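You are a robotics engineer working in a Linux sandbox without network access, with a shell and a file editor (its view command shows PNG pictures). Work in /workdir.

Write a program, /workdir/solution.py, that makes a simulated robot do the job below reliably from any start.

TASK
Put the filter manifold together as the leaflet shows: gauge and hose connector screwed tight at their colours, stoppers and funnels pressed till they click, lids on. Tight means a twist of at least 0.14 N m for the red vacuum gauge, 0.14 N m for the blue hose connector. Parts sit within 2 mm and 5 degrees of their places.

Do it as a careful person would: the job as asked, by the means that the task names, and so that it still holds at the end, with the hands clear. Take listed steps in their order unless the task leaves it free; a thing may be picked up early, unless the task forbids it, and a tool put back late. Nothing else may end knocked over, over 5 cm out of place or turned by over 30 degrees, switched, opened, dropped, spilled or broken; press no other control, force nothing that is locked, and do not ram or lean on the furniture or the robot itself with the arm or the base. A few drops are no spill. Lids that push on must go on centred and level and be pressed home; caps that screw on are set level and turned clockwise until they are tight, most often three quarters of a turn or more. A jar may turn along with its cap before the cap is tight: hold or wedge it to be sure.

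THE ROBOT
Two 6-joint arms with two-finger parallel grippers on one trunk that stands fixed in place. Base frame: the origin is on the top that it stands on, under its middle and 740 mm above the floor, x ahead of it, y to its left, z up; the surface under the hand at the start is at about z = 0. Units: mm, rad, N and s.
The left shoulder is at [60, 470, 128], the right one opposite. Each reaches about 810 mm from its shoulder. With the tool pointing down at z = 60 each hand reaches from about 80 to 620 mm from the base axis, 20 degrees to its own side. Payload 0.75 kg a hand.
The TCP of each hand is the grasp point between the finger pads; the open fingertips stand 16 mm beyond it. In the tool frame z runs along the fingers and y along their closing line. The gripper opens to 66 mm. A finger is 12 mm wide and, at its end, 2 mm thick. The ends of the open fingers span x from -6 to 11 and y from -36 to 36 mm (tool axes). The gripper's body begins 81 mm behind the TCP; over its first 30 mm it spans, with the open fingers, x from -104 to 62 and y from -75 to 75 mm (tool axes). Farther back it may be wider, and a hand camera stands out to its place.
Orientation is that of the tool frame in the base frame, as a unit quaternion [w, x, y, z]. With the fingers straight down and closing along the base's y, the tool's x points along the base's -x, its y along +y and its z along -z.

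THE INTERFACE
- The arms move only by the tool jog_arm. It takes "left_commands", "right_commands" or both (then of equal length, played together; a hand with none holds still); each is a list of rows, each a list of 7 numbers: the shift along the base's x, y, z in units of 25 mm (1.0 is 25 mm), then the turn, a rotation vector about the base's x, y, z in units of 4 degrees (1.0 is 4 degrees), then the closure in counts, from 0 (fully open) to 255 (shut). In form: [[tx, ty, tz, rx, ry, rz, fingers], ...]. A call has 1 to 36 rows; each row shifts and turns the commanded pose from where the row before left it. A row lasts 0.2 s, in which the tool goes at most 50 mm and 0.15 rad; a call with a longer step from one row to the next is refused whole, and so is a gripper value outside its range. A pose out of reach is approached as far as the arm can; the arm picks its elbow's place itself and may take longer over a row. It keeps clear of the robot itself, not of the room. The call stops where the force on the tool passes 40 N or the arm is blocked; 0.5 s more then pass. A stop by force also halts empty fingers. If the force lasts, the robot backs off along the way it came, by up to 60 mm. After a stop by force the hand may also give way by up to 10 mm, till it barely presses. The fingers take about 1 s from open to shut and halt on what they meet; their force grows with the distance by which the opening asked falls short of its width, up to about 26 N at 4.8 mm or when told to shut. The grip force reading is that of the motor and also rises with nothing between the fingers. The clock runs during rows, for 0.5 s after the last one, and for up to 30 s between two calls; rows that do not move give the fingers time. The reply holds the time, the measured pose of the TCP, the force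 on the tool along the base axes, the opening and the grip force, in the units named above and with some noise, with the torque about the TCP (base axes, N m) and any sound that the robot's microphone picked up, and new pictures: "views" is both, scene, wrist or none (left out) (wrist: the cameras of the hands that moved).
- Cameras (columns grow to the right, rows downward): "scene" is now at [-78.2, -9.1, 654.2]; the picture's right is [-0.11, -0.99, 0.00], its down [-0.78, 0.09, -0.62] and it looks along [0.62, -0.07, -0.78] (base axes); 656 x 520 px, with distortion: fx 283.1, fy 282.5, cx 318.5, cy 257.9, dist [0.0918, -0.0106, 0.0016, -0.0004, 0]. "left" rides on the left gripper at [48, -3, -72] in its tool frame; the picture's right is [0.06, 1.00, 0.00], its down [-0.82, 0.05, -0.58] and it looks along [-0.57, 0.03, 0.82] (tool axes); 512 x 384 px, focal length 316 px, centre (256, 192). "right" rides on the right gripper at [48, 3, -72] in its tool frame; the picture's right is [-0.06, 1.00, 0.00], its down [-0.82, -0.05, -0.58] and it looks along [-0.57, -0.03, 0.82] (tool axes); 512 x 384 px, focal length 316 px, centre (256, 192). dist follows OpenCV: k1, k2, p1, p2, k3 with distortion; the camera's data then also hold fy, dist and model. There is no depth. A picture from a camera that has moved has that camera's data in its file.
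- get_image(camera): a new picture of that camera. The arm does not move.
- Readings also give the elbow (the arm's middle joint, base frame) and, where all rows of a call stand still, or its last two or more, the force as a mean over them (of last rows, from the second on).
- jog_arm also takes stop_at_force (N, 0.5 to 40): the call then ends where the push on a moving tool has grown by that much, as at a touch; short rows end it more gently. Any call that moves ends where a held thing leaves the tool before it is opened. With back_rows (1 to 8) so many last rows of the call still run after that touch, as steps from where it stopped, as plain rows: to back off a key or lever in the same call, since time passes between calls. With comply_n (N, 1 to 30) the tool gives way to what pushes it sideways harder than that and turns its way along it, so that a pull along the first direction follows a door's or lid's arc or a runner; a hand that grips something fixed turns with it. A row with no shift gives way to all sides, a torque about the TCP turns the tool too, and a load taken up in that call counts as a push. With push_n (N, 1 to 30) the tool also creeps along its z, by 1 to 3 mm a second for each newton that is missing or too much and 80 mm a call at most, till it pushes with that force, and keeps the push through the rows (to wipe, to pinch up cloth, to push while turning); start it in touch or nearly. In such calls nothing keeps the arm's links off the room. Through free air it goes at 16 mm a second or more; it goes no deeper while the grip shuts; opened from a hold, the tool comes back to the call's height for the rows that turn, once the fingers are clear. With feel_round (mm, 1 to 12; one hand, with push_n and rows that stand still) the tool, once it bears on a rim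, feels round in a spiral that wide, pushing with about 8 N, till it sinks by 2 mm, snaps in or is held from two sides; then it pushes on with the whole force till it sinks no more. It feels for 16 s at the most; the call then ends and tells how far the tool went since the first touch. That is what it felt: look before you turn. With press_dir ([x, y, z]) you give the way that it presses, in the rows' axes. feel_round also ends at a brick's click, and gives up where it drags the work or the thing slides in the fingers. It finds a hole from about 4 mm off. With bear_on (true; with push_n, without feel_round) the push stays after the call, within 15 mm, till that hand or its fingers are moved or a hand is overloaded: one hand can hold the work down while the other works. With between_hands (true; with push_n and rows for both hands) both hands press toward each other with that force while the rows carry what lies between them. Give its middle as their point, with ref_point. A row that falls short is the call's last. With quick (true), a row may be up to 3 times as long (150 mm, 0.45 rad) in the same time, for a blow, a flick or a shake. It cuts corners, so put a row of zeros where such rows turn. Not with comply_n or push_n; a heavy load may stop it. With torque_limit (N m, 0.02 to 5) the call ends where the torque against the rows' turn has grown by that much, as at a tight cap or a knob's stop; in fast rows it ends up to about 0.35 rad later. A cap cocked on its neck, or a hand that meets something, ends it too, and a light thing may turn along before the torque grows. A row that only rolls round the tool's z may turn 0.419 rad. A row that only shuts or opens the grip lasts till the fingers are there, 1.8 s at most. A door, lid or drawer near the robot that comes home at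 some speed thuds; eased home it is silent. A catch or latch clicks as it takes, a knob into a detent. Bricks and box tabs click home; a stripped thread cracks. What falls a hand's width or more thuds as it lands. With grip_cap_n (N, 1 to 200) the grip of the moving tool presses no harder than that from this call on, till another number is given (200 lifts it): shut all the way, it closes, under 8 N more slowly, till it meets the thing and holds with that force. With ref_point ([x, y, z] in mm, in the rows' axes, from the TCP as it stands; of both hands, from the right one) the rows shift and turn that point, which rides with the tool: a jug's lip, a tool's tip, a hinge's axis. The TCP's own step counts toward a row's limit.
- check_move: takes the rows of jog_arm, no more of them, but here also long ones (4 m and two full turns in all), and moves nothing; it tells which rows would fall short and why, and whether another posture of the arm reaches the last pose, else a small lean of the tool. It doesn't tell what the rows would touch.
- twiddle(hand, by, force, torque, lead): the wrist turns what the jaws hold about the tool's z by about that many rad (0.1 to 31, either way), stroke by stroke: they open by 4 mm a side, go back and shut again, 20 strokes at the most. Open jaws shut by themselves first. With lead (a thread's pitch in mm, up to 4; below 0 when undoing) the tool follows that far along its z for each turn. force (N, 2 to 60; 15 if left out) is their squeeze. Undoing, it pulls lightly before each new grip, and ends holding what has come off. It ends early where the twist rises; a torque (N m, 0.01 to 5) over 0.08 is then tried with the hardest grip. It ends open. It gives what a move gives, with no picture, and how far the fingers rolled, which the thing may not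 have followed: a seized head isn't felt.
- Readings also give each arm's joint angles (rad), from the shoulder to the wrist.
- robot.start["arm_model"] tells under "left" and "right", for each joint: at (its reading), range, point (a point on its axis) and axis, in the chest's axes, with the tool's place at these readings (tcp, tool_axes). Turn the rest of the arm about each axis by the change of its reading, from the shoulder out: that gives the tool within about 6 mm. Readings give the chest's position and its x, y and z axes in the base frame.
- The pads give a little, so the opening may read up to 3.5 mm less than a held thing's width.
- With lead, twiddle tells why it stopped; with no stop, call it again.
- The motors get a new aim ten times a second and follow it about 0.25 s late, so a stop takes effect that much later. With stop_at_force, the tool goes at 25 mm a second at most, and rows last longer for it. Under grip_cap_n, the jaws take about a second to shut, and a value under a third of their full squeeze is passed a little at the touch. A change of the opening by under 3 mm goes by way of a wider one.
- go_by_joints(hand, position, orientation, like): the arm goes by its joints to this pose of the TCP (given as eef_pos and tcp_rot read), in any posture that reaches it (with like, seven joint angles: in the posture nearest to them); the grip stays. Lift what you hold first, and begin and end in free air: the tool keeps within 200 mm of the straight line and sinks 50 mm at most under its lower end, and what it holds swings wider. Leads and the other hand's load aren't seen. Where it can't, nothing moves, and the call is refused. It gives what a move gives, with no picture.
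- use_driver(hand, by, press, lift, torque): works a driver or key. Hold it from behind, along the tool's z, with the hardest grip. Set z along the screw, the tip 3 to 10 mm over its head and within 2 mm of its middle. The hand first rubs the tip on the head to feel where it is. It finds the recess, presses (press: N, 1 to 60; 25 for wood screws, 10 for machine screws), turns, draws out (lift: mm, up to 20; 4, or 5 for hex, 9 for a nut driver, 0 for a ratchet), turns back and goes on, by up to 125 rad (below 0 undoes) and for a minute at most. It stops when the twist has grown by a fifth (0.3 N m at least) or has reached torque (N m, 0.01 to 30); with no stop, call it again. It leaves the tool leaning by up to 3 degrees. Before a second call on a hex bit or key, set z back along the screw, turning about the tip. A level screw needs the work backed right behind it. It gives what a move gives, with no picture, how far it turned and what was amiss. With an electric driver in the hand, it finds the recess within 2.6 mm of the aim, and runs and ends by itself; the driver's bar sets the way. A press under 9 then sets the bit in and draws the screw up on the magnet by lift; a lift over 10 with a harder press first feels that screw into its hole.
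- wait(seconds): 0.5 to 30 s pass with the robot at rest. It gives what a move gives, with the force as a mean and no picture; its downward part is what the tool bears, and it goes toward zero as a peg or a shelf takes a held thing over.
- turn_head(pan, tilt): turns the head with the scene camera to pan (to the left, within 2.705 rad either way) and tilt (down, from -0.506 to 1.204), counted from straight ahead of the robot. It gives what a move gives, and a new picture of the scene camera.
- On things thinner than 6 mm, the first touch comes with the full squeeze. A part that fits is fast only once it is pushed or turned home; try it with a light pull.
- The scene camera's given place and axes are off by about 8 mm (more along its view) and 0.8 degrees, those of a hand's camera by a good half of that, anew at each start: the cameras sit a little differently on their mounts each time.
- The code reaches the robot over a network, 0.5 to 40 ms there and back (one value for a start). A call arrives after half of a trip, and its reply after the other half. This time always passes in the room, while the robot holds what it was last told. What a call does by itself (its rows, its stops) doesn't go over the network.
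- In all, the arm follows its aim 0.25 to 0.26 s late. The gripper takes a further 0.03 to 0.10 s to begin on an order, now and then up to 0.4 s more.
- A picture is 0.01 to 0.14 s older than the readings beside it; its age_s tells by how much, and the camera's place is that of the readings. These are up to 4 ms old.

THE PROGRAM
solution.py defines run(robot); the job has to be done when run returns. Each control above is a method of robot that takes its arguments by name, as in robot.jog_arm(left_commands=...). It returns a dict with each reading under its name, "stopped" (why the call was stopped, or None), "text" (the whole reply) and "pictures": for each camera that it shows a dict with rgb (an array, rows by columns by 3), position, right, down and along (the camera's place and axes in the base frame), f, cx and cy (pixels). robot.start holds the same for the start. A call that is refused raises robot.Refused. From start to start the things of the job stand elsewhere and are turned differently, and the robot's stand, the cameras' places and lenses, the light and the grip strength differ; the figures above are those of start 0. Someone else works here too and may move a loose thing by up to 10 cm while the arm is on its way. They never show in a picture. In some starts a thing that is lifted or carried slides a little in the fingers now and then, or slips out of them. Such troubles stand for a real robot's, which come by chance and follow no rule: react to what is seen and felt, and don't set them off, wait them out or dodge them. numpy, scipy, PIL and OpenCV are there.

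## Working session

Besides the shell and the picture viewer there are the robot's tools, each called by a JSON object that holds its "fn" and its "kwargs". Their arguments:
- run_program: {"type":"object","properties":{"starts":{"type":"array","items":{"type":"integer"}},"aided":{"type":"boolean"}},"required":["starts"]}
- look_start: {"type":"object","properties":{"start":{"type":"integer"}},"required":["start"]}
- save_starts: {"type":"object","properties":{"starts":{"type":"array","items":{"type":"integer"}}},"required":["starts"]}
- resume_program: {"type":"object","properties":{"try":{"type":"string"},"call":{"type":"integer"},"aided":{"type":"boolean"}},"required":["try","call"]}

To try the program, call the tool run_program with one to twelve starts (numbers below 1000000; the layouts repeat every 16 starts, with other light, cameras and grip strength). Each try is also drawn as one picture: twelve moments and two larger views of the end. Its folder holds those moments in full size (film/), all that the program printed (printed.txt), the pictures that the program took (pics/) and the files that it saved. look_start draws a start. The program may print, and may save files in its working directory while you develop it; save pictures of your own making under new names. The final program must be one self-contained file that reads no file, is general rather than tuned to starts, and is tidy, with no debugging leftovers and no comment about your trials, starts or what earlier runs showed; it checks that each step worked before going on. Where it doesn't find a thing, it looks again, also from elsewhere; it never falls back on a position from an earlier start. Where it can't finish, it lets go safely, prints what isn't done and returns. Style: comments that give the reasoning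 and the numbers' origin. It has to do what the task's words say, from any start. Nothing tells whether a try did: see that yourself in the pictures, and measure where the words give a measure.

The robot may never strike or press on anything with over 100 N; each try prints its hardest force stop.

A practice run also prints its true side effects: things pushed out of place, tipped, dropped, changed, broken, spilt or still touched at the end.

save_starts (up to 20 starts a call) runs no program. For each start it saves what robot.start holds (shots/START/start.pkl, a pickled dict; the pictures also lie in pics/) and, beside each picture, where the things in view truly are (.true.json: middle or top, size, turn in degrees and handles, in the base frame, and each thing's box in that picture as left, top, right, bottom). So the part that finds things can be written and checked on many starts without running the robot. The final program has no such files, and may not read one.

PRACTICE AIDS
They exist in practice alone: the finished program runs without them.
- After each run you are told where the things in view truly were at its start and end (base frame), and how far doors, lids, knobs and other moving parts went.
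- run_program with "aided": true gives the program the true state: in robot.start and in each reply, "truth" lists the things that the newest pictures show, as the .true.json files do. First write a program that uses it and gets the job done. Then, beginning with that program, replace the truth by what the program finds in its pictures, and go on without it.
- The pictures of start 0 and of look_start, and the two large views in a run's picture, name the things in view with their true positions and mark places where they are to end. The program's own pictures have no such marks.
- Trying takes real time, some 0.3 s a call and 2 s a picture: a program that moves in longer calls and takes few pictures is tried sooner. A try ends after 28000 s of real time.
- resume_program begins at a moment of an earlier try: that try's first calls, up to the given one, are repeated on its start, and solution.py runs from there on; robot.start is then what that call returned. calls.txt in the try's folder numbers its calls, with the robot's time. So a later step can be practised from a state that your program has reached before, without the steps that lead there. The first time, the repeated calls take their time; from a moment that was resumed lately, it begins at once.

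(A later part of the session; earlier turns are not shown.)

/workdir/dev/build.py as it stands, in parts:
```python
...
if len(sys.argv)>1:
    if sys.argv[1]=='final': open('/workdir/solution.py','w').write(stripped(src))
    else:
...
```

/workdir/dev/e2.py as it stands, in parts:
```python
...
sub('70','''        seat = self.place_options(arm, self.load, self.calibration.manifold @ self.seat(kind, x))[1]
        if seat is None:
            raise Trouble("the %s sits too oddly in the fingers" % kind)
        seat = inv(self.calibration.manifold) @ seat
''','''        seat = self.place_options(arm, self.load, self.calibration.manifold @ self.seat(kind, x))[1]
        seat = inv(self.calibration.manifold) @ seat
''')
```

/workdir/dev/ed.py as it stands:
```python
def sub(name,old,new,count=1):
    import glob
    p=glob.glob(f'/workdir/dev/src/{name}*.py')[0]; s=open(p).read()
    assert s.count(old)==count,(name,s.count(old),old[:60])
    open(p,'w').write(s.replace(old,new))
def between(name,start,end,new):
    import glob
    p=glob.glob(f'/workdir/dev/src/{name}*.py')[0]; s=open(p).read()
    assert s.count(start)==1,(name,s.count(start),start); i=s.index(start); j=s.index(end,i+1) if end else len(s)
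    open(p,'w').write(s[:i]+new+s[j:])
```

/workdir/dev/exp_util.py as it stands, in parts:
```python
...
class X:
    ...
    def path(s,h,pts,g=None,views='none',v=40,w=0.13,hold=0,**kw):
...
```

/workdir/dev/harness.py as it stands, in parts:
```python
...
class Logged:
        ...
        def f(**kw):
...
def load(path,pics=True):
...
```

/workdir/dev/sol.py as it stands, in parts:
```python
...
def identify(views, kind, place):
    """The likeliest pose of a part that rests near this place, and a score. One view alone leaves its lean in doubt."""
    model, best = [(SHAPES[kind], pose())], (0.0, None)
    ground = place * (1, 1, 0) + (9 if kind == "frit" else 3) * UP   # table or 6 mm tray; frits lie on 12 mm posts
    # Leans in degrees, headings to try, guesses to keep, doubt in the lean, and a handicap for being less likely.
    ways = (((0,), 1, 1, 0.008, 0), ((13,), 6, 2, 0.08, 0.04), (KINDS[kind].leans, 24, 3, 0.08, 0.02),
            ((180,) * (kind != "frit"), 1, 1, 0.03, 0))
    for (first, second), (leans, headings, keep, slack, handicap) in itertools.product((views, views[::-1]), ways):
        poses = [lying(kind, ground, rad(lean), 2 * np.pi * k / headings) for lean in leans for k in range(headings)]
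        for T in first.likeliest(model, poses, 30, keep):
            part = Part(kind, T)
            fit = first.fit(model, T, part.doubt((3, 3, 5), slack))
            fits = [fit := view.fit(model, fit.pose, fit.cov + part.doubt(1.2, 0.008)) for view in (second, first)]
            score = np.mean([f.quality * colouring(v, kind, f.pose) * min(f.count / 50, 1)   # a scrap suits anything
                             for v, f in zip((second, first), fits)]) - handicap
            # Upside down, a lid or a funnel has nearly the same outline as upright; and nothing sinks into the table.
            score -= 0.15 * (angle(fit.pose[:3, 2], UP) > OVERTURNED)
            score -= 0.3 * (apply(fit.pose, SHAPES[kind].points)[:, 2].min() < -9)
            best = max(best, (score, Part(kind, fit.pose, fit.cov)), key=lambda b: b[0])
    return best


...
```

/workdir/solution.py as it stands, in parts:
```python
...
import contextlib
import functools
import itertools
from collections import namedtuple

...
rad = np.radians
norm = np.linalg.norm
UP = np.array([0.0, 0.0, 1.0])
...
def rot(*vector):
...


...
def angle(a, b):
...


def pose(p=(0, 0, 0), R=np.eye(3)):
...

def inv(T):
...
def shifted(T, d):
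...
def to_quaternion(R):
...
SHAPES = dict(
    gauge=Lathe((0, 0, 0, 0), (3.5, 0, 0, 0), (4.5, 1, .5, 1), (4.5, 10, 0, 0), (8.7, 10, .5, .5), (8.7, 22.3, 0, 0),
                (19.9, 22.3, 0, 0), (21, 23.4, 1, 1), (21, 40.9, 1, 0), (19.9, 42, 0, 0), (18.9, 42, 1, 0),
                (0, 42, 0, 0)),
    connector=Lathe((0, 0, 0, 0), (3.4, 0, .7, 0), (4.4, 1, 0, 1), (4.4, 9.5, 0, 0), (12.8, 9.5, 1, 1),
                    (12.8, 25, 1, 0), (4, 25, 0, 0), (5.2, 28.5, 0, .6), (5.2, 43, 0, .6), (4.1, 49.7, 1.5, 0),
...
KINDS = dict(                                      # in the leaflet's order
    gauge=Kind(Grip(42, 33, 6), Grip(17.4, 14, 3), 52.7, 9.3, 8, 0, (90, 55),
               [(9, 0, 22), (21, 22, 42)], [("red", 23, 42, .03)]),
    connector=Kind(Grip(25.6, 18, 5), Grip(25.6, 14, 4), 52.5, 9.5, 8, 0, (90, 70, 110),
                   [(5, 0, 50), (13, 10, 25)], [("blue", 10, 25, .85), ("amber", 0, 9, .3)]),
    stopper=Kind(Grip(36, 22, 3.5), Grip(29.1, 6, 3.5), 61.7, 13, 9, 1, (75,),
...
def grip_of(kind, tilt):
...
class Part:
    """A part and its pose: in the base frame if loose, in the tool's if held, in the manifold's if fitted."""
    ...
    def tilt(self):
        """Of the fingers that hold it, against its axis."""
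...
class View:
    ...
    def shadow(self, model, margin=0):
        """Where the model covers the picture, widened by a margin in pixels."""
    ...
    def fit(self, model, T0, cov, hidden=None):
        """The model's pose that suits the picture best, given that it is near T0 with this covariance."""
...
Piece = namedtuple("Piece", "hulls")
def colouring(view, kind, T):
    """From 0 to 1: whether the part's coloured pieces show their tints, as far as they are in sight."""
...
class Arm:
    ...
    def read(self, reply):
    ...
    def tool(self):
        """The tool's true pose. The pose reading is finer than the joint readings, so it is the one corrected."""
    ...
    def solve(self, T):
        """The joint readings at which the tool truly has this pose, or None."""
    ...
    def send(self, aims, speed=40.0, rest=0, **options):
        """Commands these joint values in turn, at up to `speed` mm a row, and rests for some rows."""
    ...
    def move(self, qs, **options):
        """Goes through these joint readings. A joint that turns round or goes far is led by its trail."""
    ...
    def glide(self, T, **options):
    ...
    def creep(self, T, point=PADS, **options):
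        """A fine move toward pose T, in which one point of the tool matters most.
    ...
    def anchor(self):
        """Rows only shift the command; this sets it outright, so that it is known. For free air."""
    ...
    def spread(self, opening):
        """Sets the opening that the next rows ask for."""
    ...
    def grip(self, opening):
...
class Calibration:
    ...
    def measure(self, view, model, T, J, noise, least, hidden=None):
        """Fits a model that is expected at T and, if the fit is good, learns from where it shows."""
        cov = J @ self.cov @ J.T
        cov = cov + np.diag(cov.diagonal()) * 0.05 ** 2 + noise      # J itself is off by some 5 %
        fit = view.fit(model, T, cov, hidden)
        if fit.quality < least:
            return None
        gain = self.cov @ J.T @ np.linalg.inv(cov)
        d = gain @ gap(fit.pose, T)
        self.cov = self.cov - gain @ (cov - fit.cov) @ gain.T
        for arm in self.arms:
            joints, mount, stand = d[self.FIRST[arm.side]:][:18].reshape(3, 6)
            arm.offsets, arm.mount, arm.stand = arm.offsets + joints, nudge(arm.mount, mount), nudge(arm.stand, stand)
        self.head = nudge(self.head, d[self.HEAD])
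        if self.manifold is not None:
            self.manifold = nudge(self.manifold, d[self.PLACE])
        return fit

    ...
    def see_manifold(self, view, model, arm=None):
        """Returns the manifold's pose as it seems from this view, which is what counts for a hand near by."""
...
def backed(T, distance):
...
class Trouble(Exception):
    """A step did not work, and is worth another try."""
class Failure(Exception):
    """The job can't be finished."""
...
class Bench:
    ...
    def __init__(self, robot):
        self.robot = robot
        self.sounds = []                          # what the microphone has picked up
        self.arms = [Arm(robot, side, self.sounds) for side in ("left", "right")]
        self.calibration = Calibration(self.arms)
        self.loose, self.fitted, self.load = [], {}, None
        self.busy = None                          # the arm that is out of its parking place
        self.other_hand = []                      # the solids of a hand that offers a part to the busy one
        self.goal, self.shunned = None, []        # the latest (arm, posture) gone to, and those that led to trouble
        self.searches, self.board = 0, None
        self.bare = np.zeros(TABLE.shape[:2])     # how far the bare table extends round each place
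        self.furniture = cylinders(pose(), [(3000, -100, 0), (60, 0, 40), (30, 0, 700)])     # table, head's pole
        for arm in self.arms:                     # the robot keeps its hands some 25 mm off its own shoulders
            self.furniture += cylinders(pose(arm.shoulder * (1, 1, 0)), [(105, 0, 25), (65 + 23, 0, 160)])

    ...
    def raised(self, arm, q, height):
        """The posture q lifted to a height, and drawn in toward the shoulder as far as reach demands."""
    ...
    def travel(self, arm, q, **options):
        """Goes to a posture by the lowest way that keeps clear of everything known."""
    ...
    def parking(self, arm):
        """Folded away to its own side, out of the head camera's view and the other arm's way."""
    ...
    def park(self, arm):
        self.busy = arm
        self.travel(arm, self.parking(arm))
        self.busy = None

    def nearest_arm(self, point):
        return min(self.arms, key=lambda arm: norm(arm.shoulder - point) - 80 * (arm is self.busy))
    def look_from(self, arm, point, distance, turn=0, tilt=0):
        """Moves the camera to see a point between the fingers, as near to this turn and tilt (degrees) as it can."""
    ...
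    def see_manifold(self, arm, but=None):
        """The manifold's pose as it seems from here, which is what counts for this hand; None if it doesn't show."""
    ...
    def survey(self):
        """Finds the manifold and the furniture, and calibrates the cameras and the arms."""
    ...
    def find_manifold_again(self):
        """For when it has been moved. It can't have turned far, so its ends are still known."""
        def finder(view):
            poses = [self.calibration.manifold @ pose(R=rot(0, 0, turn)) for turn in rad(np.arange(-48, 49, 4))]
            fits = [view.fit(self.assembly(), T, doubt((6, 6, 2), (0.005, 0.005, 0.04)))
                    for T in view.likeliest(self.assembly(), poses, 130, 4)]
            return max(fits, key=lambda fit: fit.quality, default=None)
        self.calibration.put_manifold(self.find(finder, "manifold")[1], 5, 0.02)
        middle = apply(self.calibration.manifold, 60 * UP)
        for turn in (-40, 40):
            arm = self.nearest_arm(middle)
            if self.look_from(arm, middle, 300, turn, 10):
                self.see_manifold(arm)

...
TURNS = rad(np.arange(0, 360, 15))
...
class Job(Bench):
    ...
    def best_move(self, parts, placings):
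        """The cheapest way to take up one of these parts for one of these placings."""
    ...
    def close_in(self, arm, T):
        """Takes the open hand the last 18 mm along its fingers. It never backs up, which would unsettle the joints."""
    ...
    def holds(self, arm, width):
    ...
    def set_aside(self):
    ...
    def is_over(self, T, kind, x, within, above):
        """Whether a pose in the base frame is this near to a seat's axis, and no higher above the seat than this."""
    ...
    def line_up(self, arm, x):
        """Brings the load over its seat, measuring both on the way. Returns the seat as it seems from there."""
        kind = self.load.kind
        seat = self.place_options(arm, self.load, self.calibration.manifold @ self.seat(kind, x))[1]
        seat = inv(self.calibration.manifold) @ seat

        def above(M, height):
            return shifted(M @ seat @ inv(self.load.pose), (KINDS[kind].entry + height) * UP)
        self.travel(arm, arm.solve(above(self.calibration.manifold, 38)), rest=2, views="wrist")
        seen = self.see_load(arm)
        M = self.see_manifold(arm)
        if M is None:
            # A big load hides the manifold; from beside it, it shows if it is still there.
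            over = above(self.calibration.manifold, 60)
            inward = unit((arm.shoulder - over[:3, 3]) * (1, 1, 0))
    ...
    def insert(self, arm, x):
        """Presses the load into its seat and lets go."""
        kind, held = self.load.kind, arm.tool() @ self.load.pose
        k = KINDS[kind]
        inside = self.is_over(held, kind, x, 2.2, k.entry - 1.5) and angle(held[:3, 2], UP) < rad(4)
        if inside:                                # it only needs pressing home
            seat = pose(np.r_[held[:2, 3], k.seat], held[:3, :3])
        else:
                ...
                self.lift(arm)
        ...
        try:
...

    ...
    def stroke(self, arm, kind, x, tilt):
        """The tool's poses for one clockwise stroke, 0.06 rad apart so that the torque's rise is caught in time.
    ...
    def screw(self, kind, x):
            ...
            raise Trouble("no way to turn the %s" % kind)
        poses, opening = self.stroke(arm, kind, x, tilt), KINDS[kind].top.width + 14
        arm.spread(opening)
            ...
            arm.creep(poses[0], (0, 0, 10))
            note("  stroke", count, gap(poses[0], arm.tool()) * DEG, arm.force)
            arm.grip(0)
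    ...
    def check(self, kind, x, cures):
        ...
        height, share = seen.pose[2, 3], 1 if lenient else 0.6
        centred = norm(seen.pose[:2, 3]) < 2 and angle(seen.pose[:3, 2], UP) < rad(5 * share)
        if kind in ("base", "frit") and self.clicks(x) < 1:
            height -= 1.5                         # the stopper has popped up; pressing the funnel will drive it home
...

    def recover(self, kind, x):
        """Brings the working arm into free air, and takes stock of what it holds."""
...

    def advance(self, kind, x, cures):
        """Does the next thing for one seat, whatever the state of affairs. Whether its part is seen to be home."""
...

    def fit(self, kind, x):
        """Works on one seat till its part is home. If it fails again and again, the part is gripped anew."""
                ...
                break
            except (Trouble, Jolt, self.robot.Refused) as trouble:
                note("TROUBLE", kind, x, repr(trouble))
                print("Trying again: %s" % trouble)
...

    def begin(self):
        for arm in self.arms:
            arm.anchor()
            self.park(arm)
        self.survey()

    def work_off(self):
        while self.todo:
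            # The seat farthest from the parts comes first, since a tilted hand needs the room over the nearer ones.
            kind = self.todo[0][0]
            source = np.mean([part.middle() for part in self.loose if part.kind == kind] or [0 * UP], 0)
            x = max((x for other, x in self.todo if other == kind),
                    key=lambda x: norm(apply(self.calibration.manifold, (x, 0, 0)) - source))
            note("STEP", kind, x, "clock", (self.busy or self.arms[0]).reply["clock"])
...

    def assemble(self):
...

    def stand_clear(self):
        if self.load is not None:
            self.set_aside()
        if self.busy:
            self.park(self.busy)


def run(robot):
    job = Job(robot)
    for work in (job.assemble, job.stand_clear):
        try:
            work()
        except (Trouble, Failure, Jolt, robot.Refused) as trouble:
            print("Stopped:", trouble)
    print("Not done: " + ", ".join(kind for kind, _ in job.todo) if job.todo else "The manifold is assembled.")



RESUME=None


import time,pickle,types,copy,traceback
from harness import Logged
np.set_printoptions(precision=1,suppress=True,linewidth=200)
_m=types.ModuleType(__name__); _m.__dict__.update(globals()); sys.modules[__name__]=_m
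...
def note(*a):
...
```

```bash
cd /workdir && cp -r dev/src tmp/src_021b && cat > tmp/e22.py <<'E'
import sys; sys.path.insert(0,'/workdir/dev')
from ed import *
# few points prove nothing
sub('40',"        if fit.quality < least:\n            return None\n","        if fit.quality < least or fit.count < 30:  # a scrap of outline suits anything\n            return None\n")
sub('35',"""            score = np.mean([f.quality * colouring(v, kind, f.pose) * min(f.count / 50, 1)   # a scrap suits anything
""","""            score = np.mean([f.quality * colouring(v, kind, f.pose) * min(f.count / 50, 1)     # scraps count less
""")
# the arm with the load stays the busy one
sub('60',"        self.busy = None                          # the arm that is out of its parking place\n",
         "        self.busy = None                          # the arm that has the load or is out of its parking place\n")
sub('60',"""        self.travel(arm, self.parking(arm))
        self.busy = None
""","""        self.travel(arm, self.parking(arm))
        if self.load is None:
            self.busy = None
""")
sub('60',"""            arm = self.nearest_arm(middle)
            if self.look_from(arm, middle, 300, turn, 10):""","""            arm = self.busy if self.load else self.nearest_arm(middle)
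            if self.look_from(arm, middle, 300, turn, 10):""")
sub('70',"""        seat = inv(self.calibration.manifold) @ seat

""","""        if seat is None:
            raise Trouble("no way to bring the %s over its seat" % kind)
        seat = inv(self.calibration.manifold) @ seat

""")
between('70',"        poses, opening = self.stroke(arm, kind, x, tilt), KINDS[kind].top.width + 14","            note(\"  stroke\"",
'''        opening = KINDS[kind].top.width + 14

        def aligned():
            """A stroke's poses and joint readings, for where the manifold shows now."""
            self.see_manifold(arm, self.fitted[kind, x])
            poses = self.stroke(arm, kind, x, tilt)
            qs = [arm.solve(T) for T in poses]
            if any(q is None for q in qs):
                raise Trouble("the port has slid out of reach")
            return poses, qs
        poses = self.stroke(arm, kind, x, tilt)
        middle = len(poses) // 2
        arm.spread(opening)
        self.travel(arm, arm.solve(backed(poses[middle], 40)), rest=2, views="wrist")
        poses, qs = aligned()
        arm.glide(backed(poses[middle], 18), speed=10, rest=2)
        self.close_in(arm, poses[middle])
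        idle, twists = [0.06], [0, 0]             # what the wrist's own friction reads, and what each stroke reached
        for count in range(int(32 / (0.06 * len(poses))) + 1):       # five turns at the most
            arm.move(qs[(len(qs) if count else middle) - 1::-2], rest=2, views="wrist")
            poses, qs = aligned()
            arm.creep(poses[0], (0, 0, 10))
''')
sub('70',"""        inside = self.is_over(held, kind, x, 2.2, k.entry - 1.5) and angle(held[:3, 2], UP) < rad(4)
        if inside:                                # it only needs pressing home
""","""        # A part that is straight in its seat only needs pressing home. A lid has play there, so it is set anew.
        inside = kind != "lid" and self.is_over(held, kind, x, 2.2, k.entry - 1.5) and angle(held[:3, 2], UP) < rad(4)
        if inside:
""")
sub('70',"""        centred = norm(seen.pose[:2, 3]) < 2 and angle(seen.pose[:3, 2], UP) < rad(5 * share)
""","""        play = 1.5 if kind == "lid" and not lenient else 2           # the other parts are centred by their seats
        centred = norm(seen.pose[:2, 3]) < play and angle(seen.pose[:3, 2], UP) < rad(5 * share)
""")
between('70',"    def begin(self):","    def work_off(self):",'''    def begin(self):
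        for _ in range(3):
            try:
                for arm in self.arms:
                    arm.anchor()
                    self.park(arm)
                return self.survey()
            except (Trouble, Jolt) as trouble:
                note("TROUBLE", "begin", 0, repr(trouble))
                print("Trying again: %s" % trouble)
        raise Failure("the manifold and its surroundings can't be made out")

''')
between('70',"    def stand_clear(self):",None,'''    def stand_clear(self):
        """Puts down what may still be held, and takes the hands away."""
        for troubles in range(3):
            with contextlib.suppress(Trouble, Jolt, self.robot.Refused):
                if self.busy and (troubles or self.todo):
                    self.back_off(self.busy)
                if self.load is not None:
                    self.set_aside()
                if self.busy:
                    self.park(self.busy)
                return
        print("The hands could not be taken clear.")


def run(robot):
    job = Job(robot)
    try:
        job.assemble()
    except Failure as failure:
        print("Stopped:", failure)
    finally:
        job.stand_clear()
        print("Not done: " + ", ".join(kind for kind, _ in job.todo) if job.todo else "The manifold is assembled.")
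''')
between('70',"    def recover(self, kind, x):","    def advance(self",'''    def back_off(self, arm):
        """Brings an arm into free air, and takes stock of what it holds."""
        arm.send([], rest=5)
        if self.load is not None and not self.holds(arm, grip_of(self.load.kind, self.load.tilt()).width):
            self.load = None                      # it has slipped out
        if self.load is None and arm.closure == 255:
            arm.grip(arm.width + 12)
        with contextlib.suppress(Jolt):
            arm.glide(shifted(arm.tool(), 30 * UP) if self.load else backed(arm.tool(), 30), speed=10)
        arm.move([self.raised(arm, arm.q, arm.tool()[2, 3] + 20)], speed=15)
        arm.anchor()

    def recover(self, kind, x):
        """After a trouble, a part that is no longer in the hand may be on its seat; the next look will tell."""
        self.strayed = True
        if self.busy:
            self.shunned.append(self.goal)
            over_seat = self.is_over(self.busy.tool(), kind, x, 35, 170)
            try:
                self.back_off(self.busy)
            finally:
                if over_seat and self.load is None:
                    self.fitted[kind, x] = Part(kind, self.seat(kind, x))
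                    self.loose = [part for part in self.loose if not self.is_over(part.pose, kind, x, 25, 45)]

''')
E
python tmp/e22.py && python dev/build.py final && awk 'length>120{print FILENAME":"FNR": "$0}' solution.py
```

```text
solution.py:568:         piece, rest = (view.shadow([(Piece([h for h in SHAPES[kind].hulls if (low < h[:, 2].mean() < high) == own]), T)])
solution.py:785:         self.read(self.robot.go_by_joints(hand=self.side, position=T[:3, 3].tolist(), orientation=to_quaternion(T[:3, :3]),
solution.py:1252:             view = self.look_from(arm, arm.shoulder * (1, 1, 0) + rot(0, 0, -arm.sign * rad(turn)) @ (reach, 0, 20), 340)
solution.py:1348:                  + ((abs(tilt) - angle(seat[:3, 2], UP)) / 0.35) ** 2, arm, tilt) for arm in self.arms for tilt in tilts]
solution.py:1378:             onward = [(toll + self.best_move([Part(kind, rest)], placings)[0], rest, tilts) for rest, tilts, toll in rests]
solution.py:1438:         for x, y, turn, lean, spin in itertools.product((230, 330), (-100, 0, 100), (60, 90, 120), (60, 90), TURNS[::2]):
solution.py:1477:             if clicked() or height < floor and not astray or force > (push if height < entry - 3 else min(push + 2, 13)):
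solution.py:1553:             qs = [arm.solve(shifted(over @ pose((0, side, 0)), pull * inward)) for pull in (10, 60) for side in (-70, 70)]
```

```bash
cd /workdir && cat > tmp/e23.py <<'E'
import sys; sys.path.insert(0,'/workdir/dev')
from ed import *
sub('70',"            except (Trouble, Jolt) as trouble:\n                note(\"TROUBLE\", \"begin\"","            except (Trouble, Jolt, self.robot.Refused) as trouble:\n                note(\"TROUBLE\", \"begin\"")
sub('35',"""        piece, rest = (view.shadow([(Piece([h for h in SHAPES[kind].hulls if (low < h[:, 2].mean() < high) == own]), T)])
                       for own in (True, False))
""","""        split = [[h for h in SHAPES[kind].hulls if (low < h[:, 2].mean() < high) == own] for own in (True, False)]
        piece, rest = (view.shadow([(Piece(hulls), T)]) for hulls in split)
""")
sub('40',"""        self.read(self.robot.go_by_joints(hand=self.side, position=T[:3, 3].tolist(), orientation=to_quaternion(T[:3, :3]),
                                          like=np.insert(self.q, 2, 0).tolist()))
""","""        self.read(self.robot.go_by_joints(hand=self.side, like=np.insert(self.q, 2, 0).tolist(),
                                          position=T[:3, 3].tolist(), orientation=to_quaternion(T[:3, :3])))
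""")
sub('60',"""            view = self.look_from(arm, arm.shoulder * (1, 1, 0) + rot(0, 0, -arm.sign * rad(turn)) @ (reach, 0, 20), 340)
""","""            point = arm.shoulder * (1, 1, 0) + rot(0, 0, -arm.sign * rad(turn)) @ (reach, 0, 20)
            view = self.look_from(arm, point, 340)
""")
sub('70',"""                 + ((abs(tilt) - angle(seat[:3, 2], UP)) / 0.35) ** 2, arm, tilt) for arm in self.arms for tilt in tilts]
""","""                 + ((abs(tilt) - angle(seat[:3, 2], UP)) / 0.35) ** 2, arm, tilt)
                for arm in self.arms for tilt in tilts]
""")
sub('70',"""            onward = [(toll + self.best_move([Part(kind, rest)], placings)[0], rest, tilts) for rest, tilts, toll in rests]
""","""            onward = [(toll + self.best_move([Part(kind, rest)], placings)[0], rest, tilts)
                      for rest, tilts, toll in rests]
""")
sub('70',"""        for x, y, turn, lean, spin in itertools.product((230, 330), (-100, 0, 100), (60, 90, 120), (60, 90), TURNS[::2]):
""","""        places = itertools.product((230, 330), (-100, 0, 100))       # between the arms, above a finished stack
        for (x, y), turn, lean, spin in itertools.product(places, (60, 90, 120), (60, 90), TURNS[::2]):
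""")
sub('70',"""            if clicked() or height < floor and not astray or force > (push if height < entry - 3 else min(push + 2, 13)):
""","""            limit = push if height < entry - 3 else min(push + 2, 13)     # a part on its seat's rim is not forced
            if clicked() or (height < floor and not astray) or force > limit:
""")
sub('70',"""            qs = [arm.solve(shifted(over @ pose((0, side, 0)), pull * inward)) for pull in (10, 60) for side in (-70, 70)]
            for q in qs:
""","""            for pull, side in itertools.product((10, 60), (-70, 70)):
                q = arm.solve(shifted(over @ pose((0, side, 0)), pull * inward))
""")
E
python tmp/e23.py && python dev/build.py final && awk 'length>120{print FILENAME":"FNR": "$0}' solution.py; cat > dev/lint.py <<'E'
import ast,re,collections,builtins
s=open('/workdir/solution.py').read(); t=ast.parse(s)
names=collections.Counter(re.findall(r'[A-Za-z_]\w*',re.sub(r'#.*','',s)))
defs=set()
for n in ast.walk(t):
    if isinstance(n,(ast.FunctionDef,ast.ClassDef)): defs.add(n.name)
    if isinstance(n,ast.Name) and isinstance(n.ctx,ast.Store): defs.add(n.id)
    if isinstance(n,ast.Attribute) and isinstance(n.ctx,ast.Store): defs.add(n.attr)
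    if isinstance(n,ast.arg): defs.add(n.arg)
print('once:',[d for d in defs if names[d]<2])
top={n.id for x in t.body for n in ast.walk(x) if not isinstance(x,(ast.FunctionDef,ast.ClassDef)) and isinstance(n,ast.Name) and isinstance(n.ctx,ast.Store)}|{x.name for x in t.body if isinstance(x,(ast.FunctionDef,ast.ClassDef))}|{'np','cv2','contextlib','functools','itertools','namedtuple'}|set(dir(builtins))
fs=[f for x in t.body for f in ([x] if isinstance(x,ast.FunctionDef) else x.body if isinstance(x,ast.ClassDef) else []) if isinstance(f,ast.FunctionDef)]
for f in fs:
    st={n.id for n in ast.walk(f) if isinstance(n,ast.Name) and isinstance(n.ctx,ast.Store)}|{n.arg for n in ast.walk(f) if isinstance(n,ast.arg)}|{n.name for n in ast.walk(f) if isinstance(n,(ast.ExceptHandler,ast.FunctionDef)) and n is not f}
    ld={n.id for n in ast.walk(f) if isinstance(n,ast.Name) and isinstance(n.ctx,ast.Load)}
    if st-ld-{'_','self',None}: print('unused in',f.name,st-ld-{'_','self',None})
    if ld-st-top: print('undefined in',f.name,ld-st-top)
L=s.split('\n')
for i,l in enumerate(L):
    if l.startswith(('def ','class ','# -----','@')) and not L[i-1].startswith(('@','#')) and not (L[i-1]=='' and (L[i-2]=='' or L[i-2].startswith('# ---'))): print('spacing',i+1,l)
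    if l!=l.rstrip(): print('trailing',i+1)
    if i>2 and l=='' and L[i-1]=='' and L[i-2]=='': print('3 blanks',i+1)
print(len(L),'lines')
E
python dev/lint.py; python dev/build.py dev
```

```text
once: []
unused in move {'row'}
spacing 1297 # ---------------------------------------------------------------- the job
1858 lines
```

```bash
cd /workdir && printf '\n\n' >> dev/src/60_bench.py && python dev/build.py final && python dev/lint.py && python dev/build.py dev && cp solution.py tmp/sol_022.py && rm -rf runs/00[0-9]_* 2>/dev/null; df -h /workdir | tail -1; du -sh runs
```

```text
once: []
unused in move {'row'}
3 blanks 1298
1860 lines
/dev/vda        252G  7.2G   75G   9% /
5.6G	runs
```

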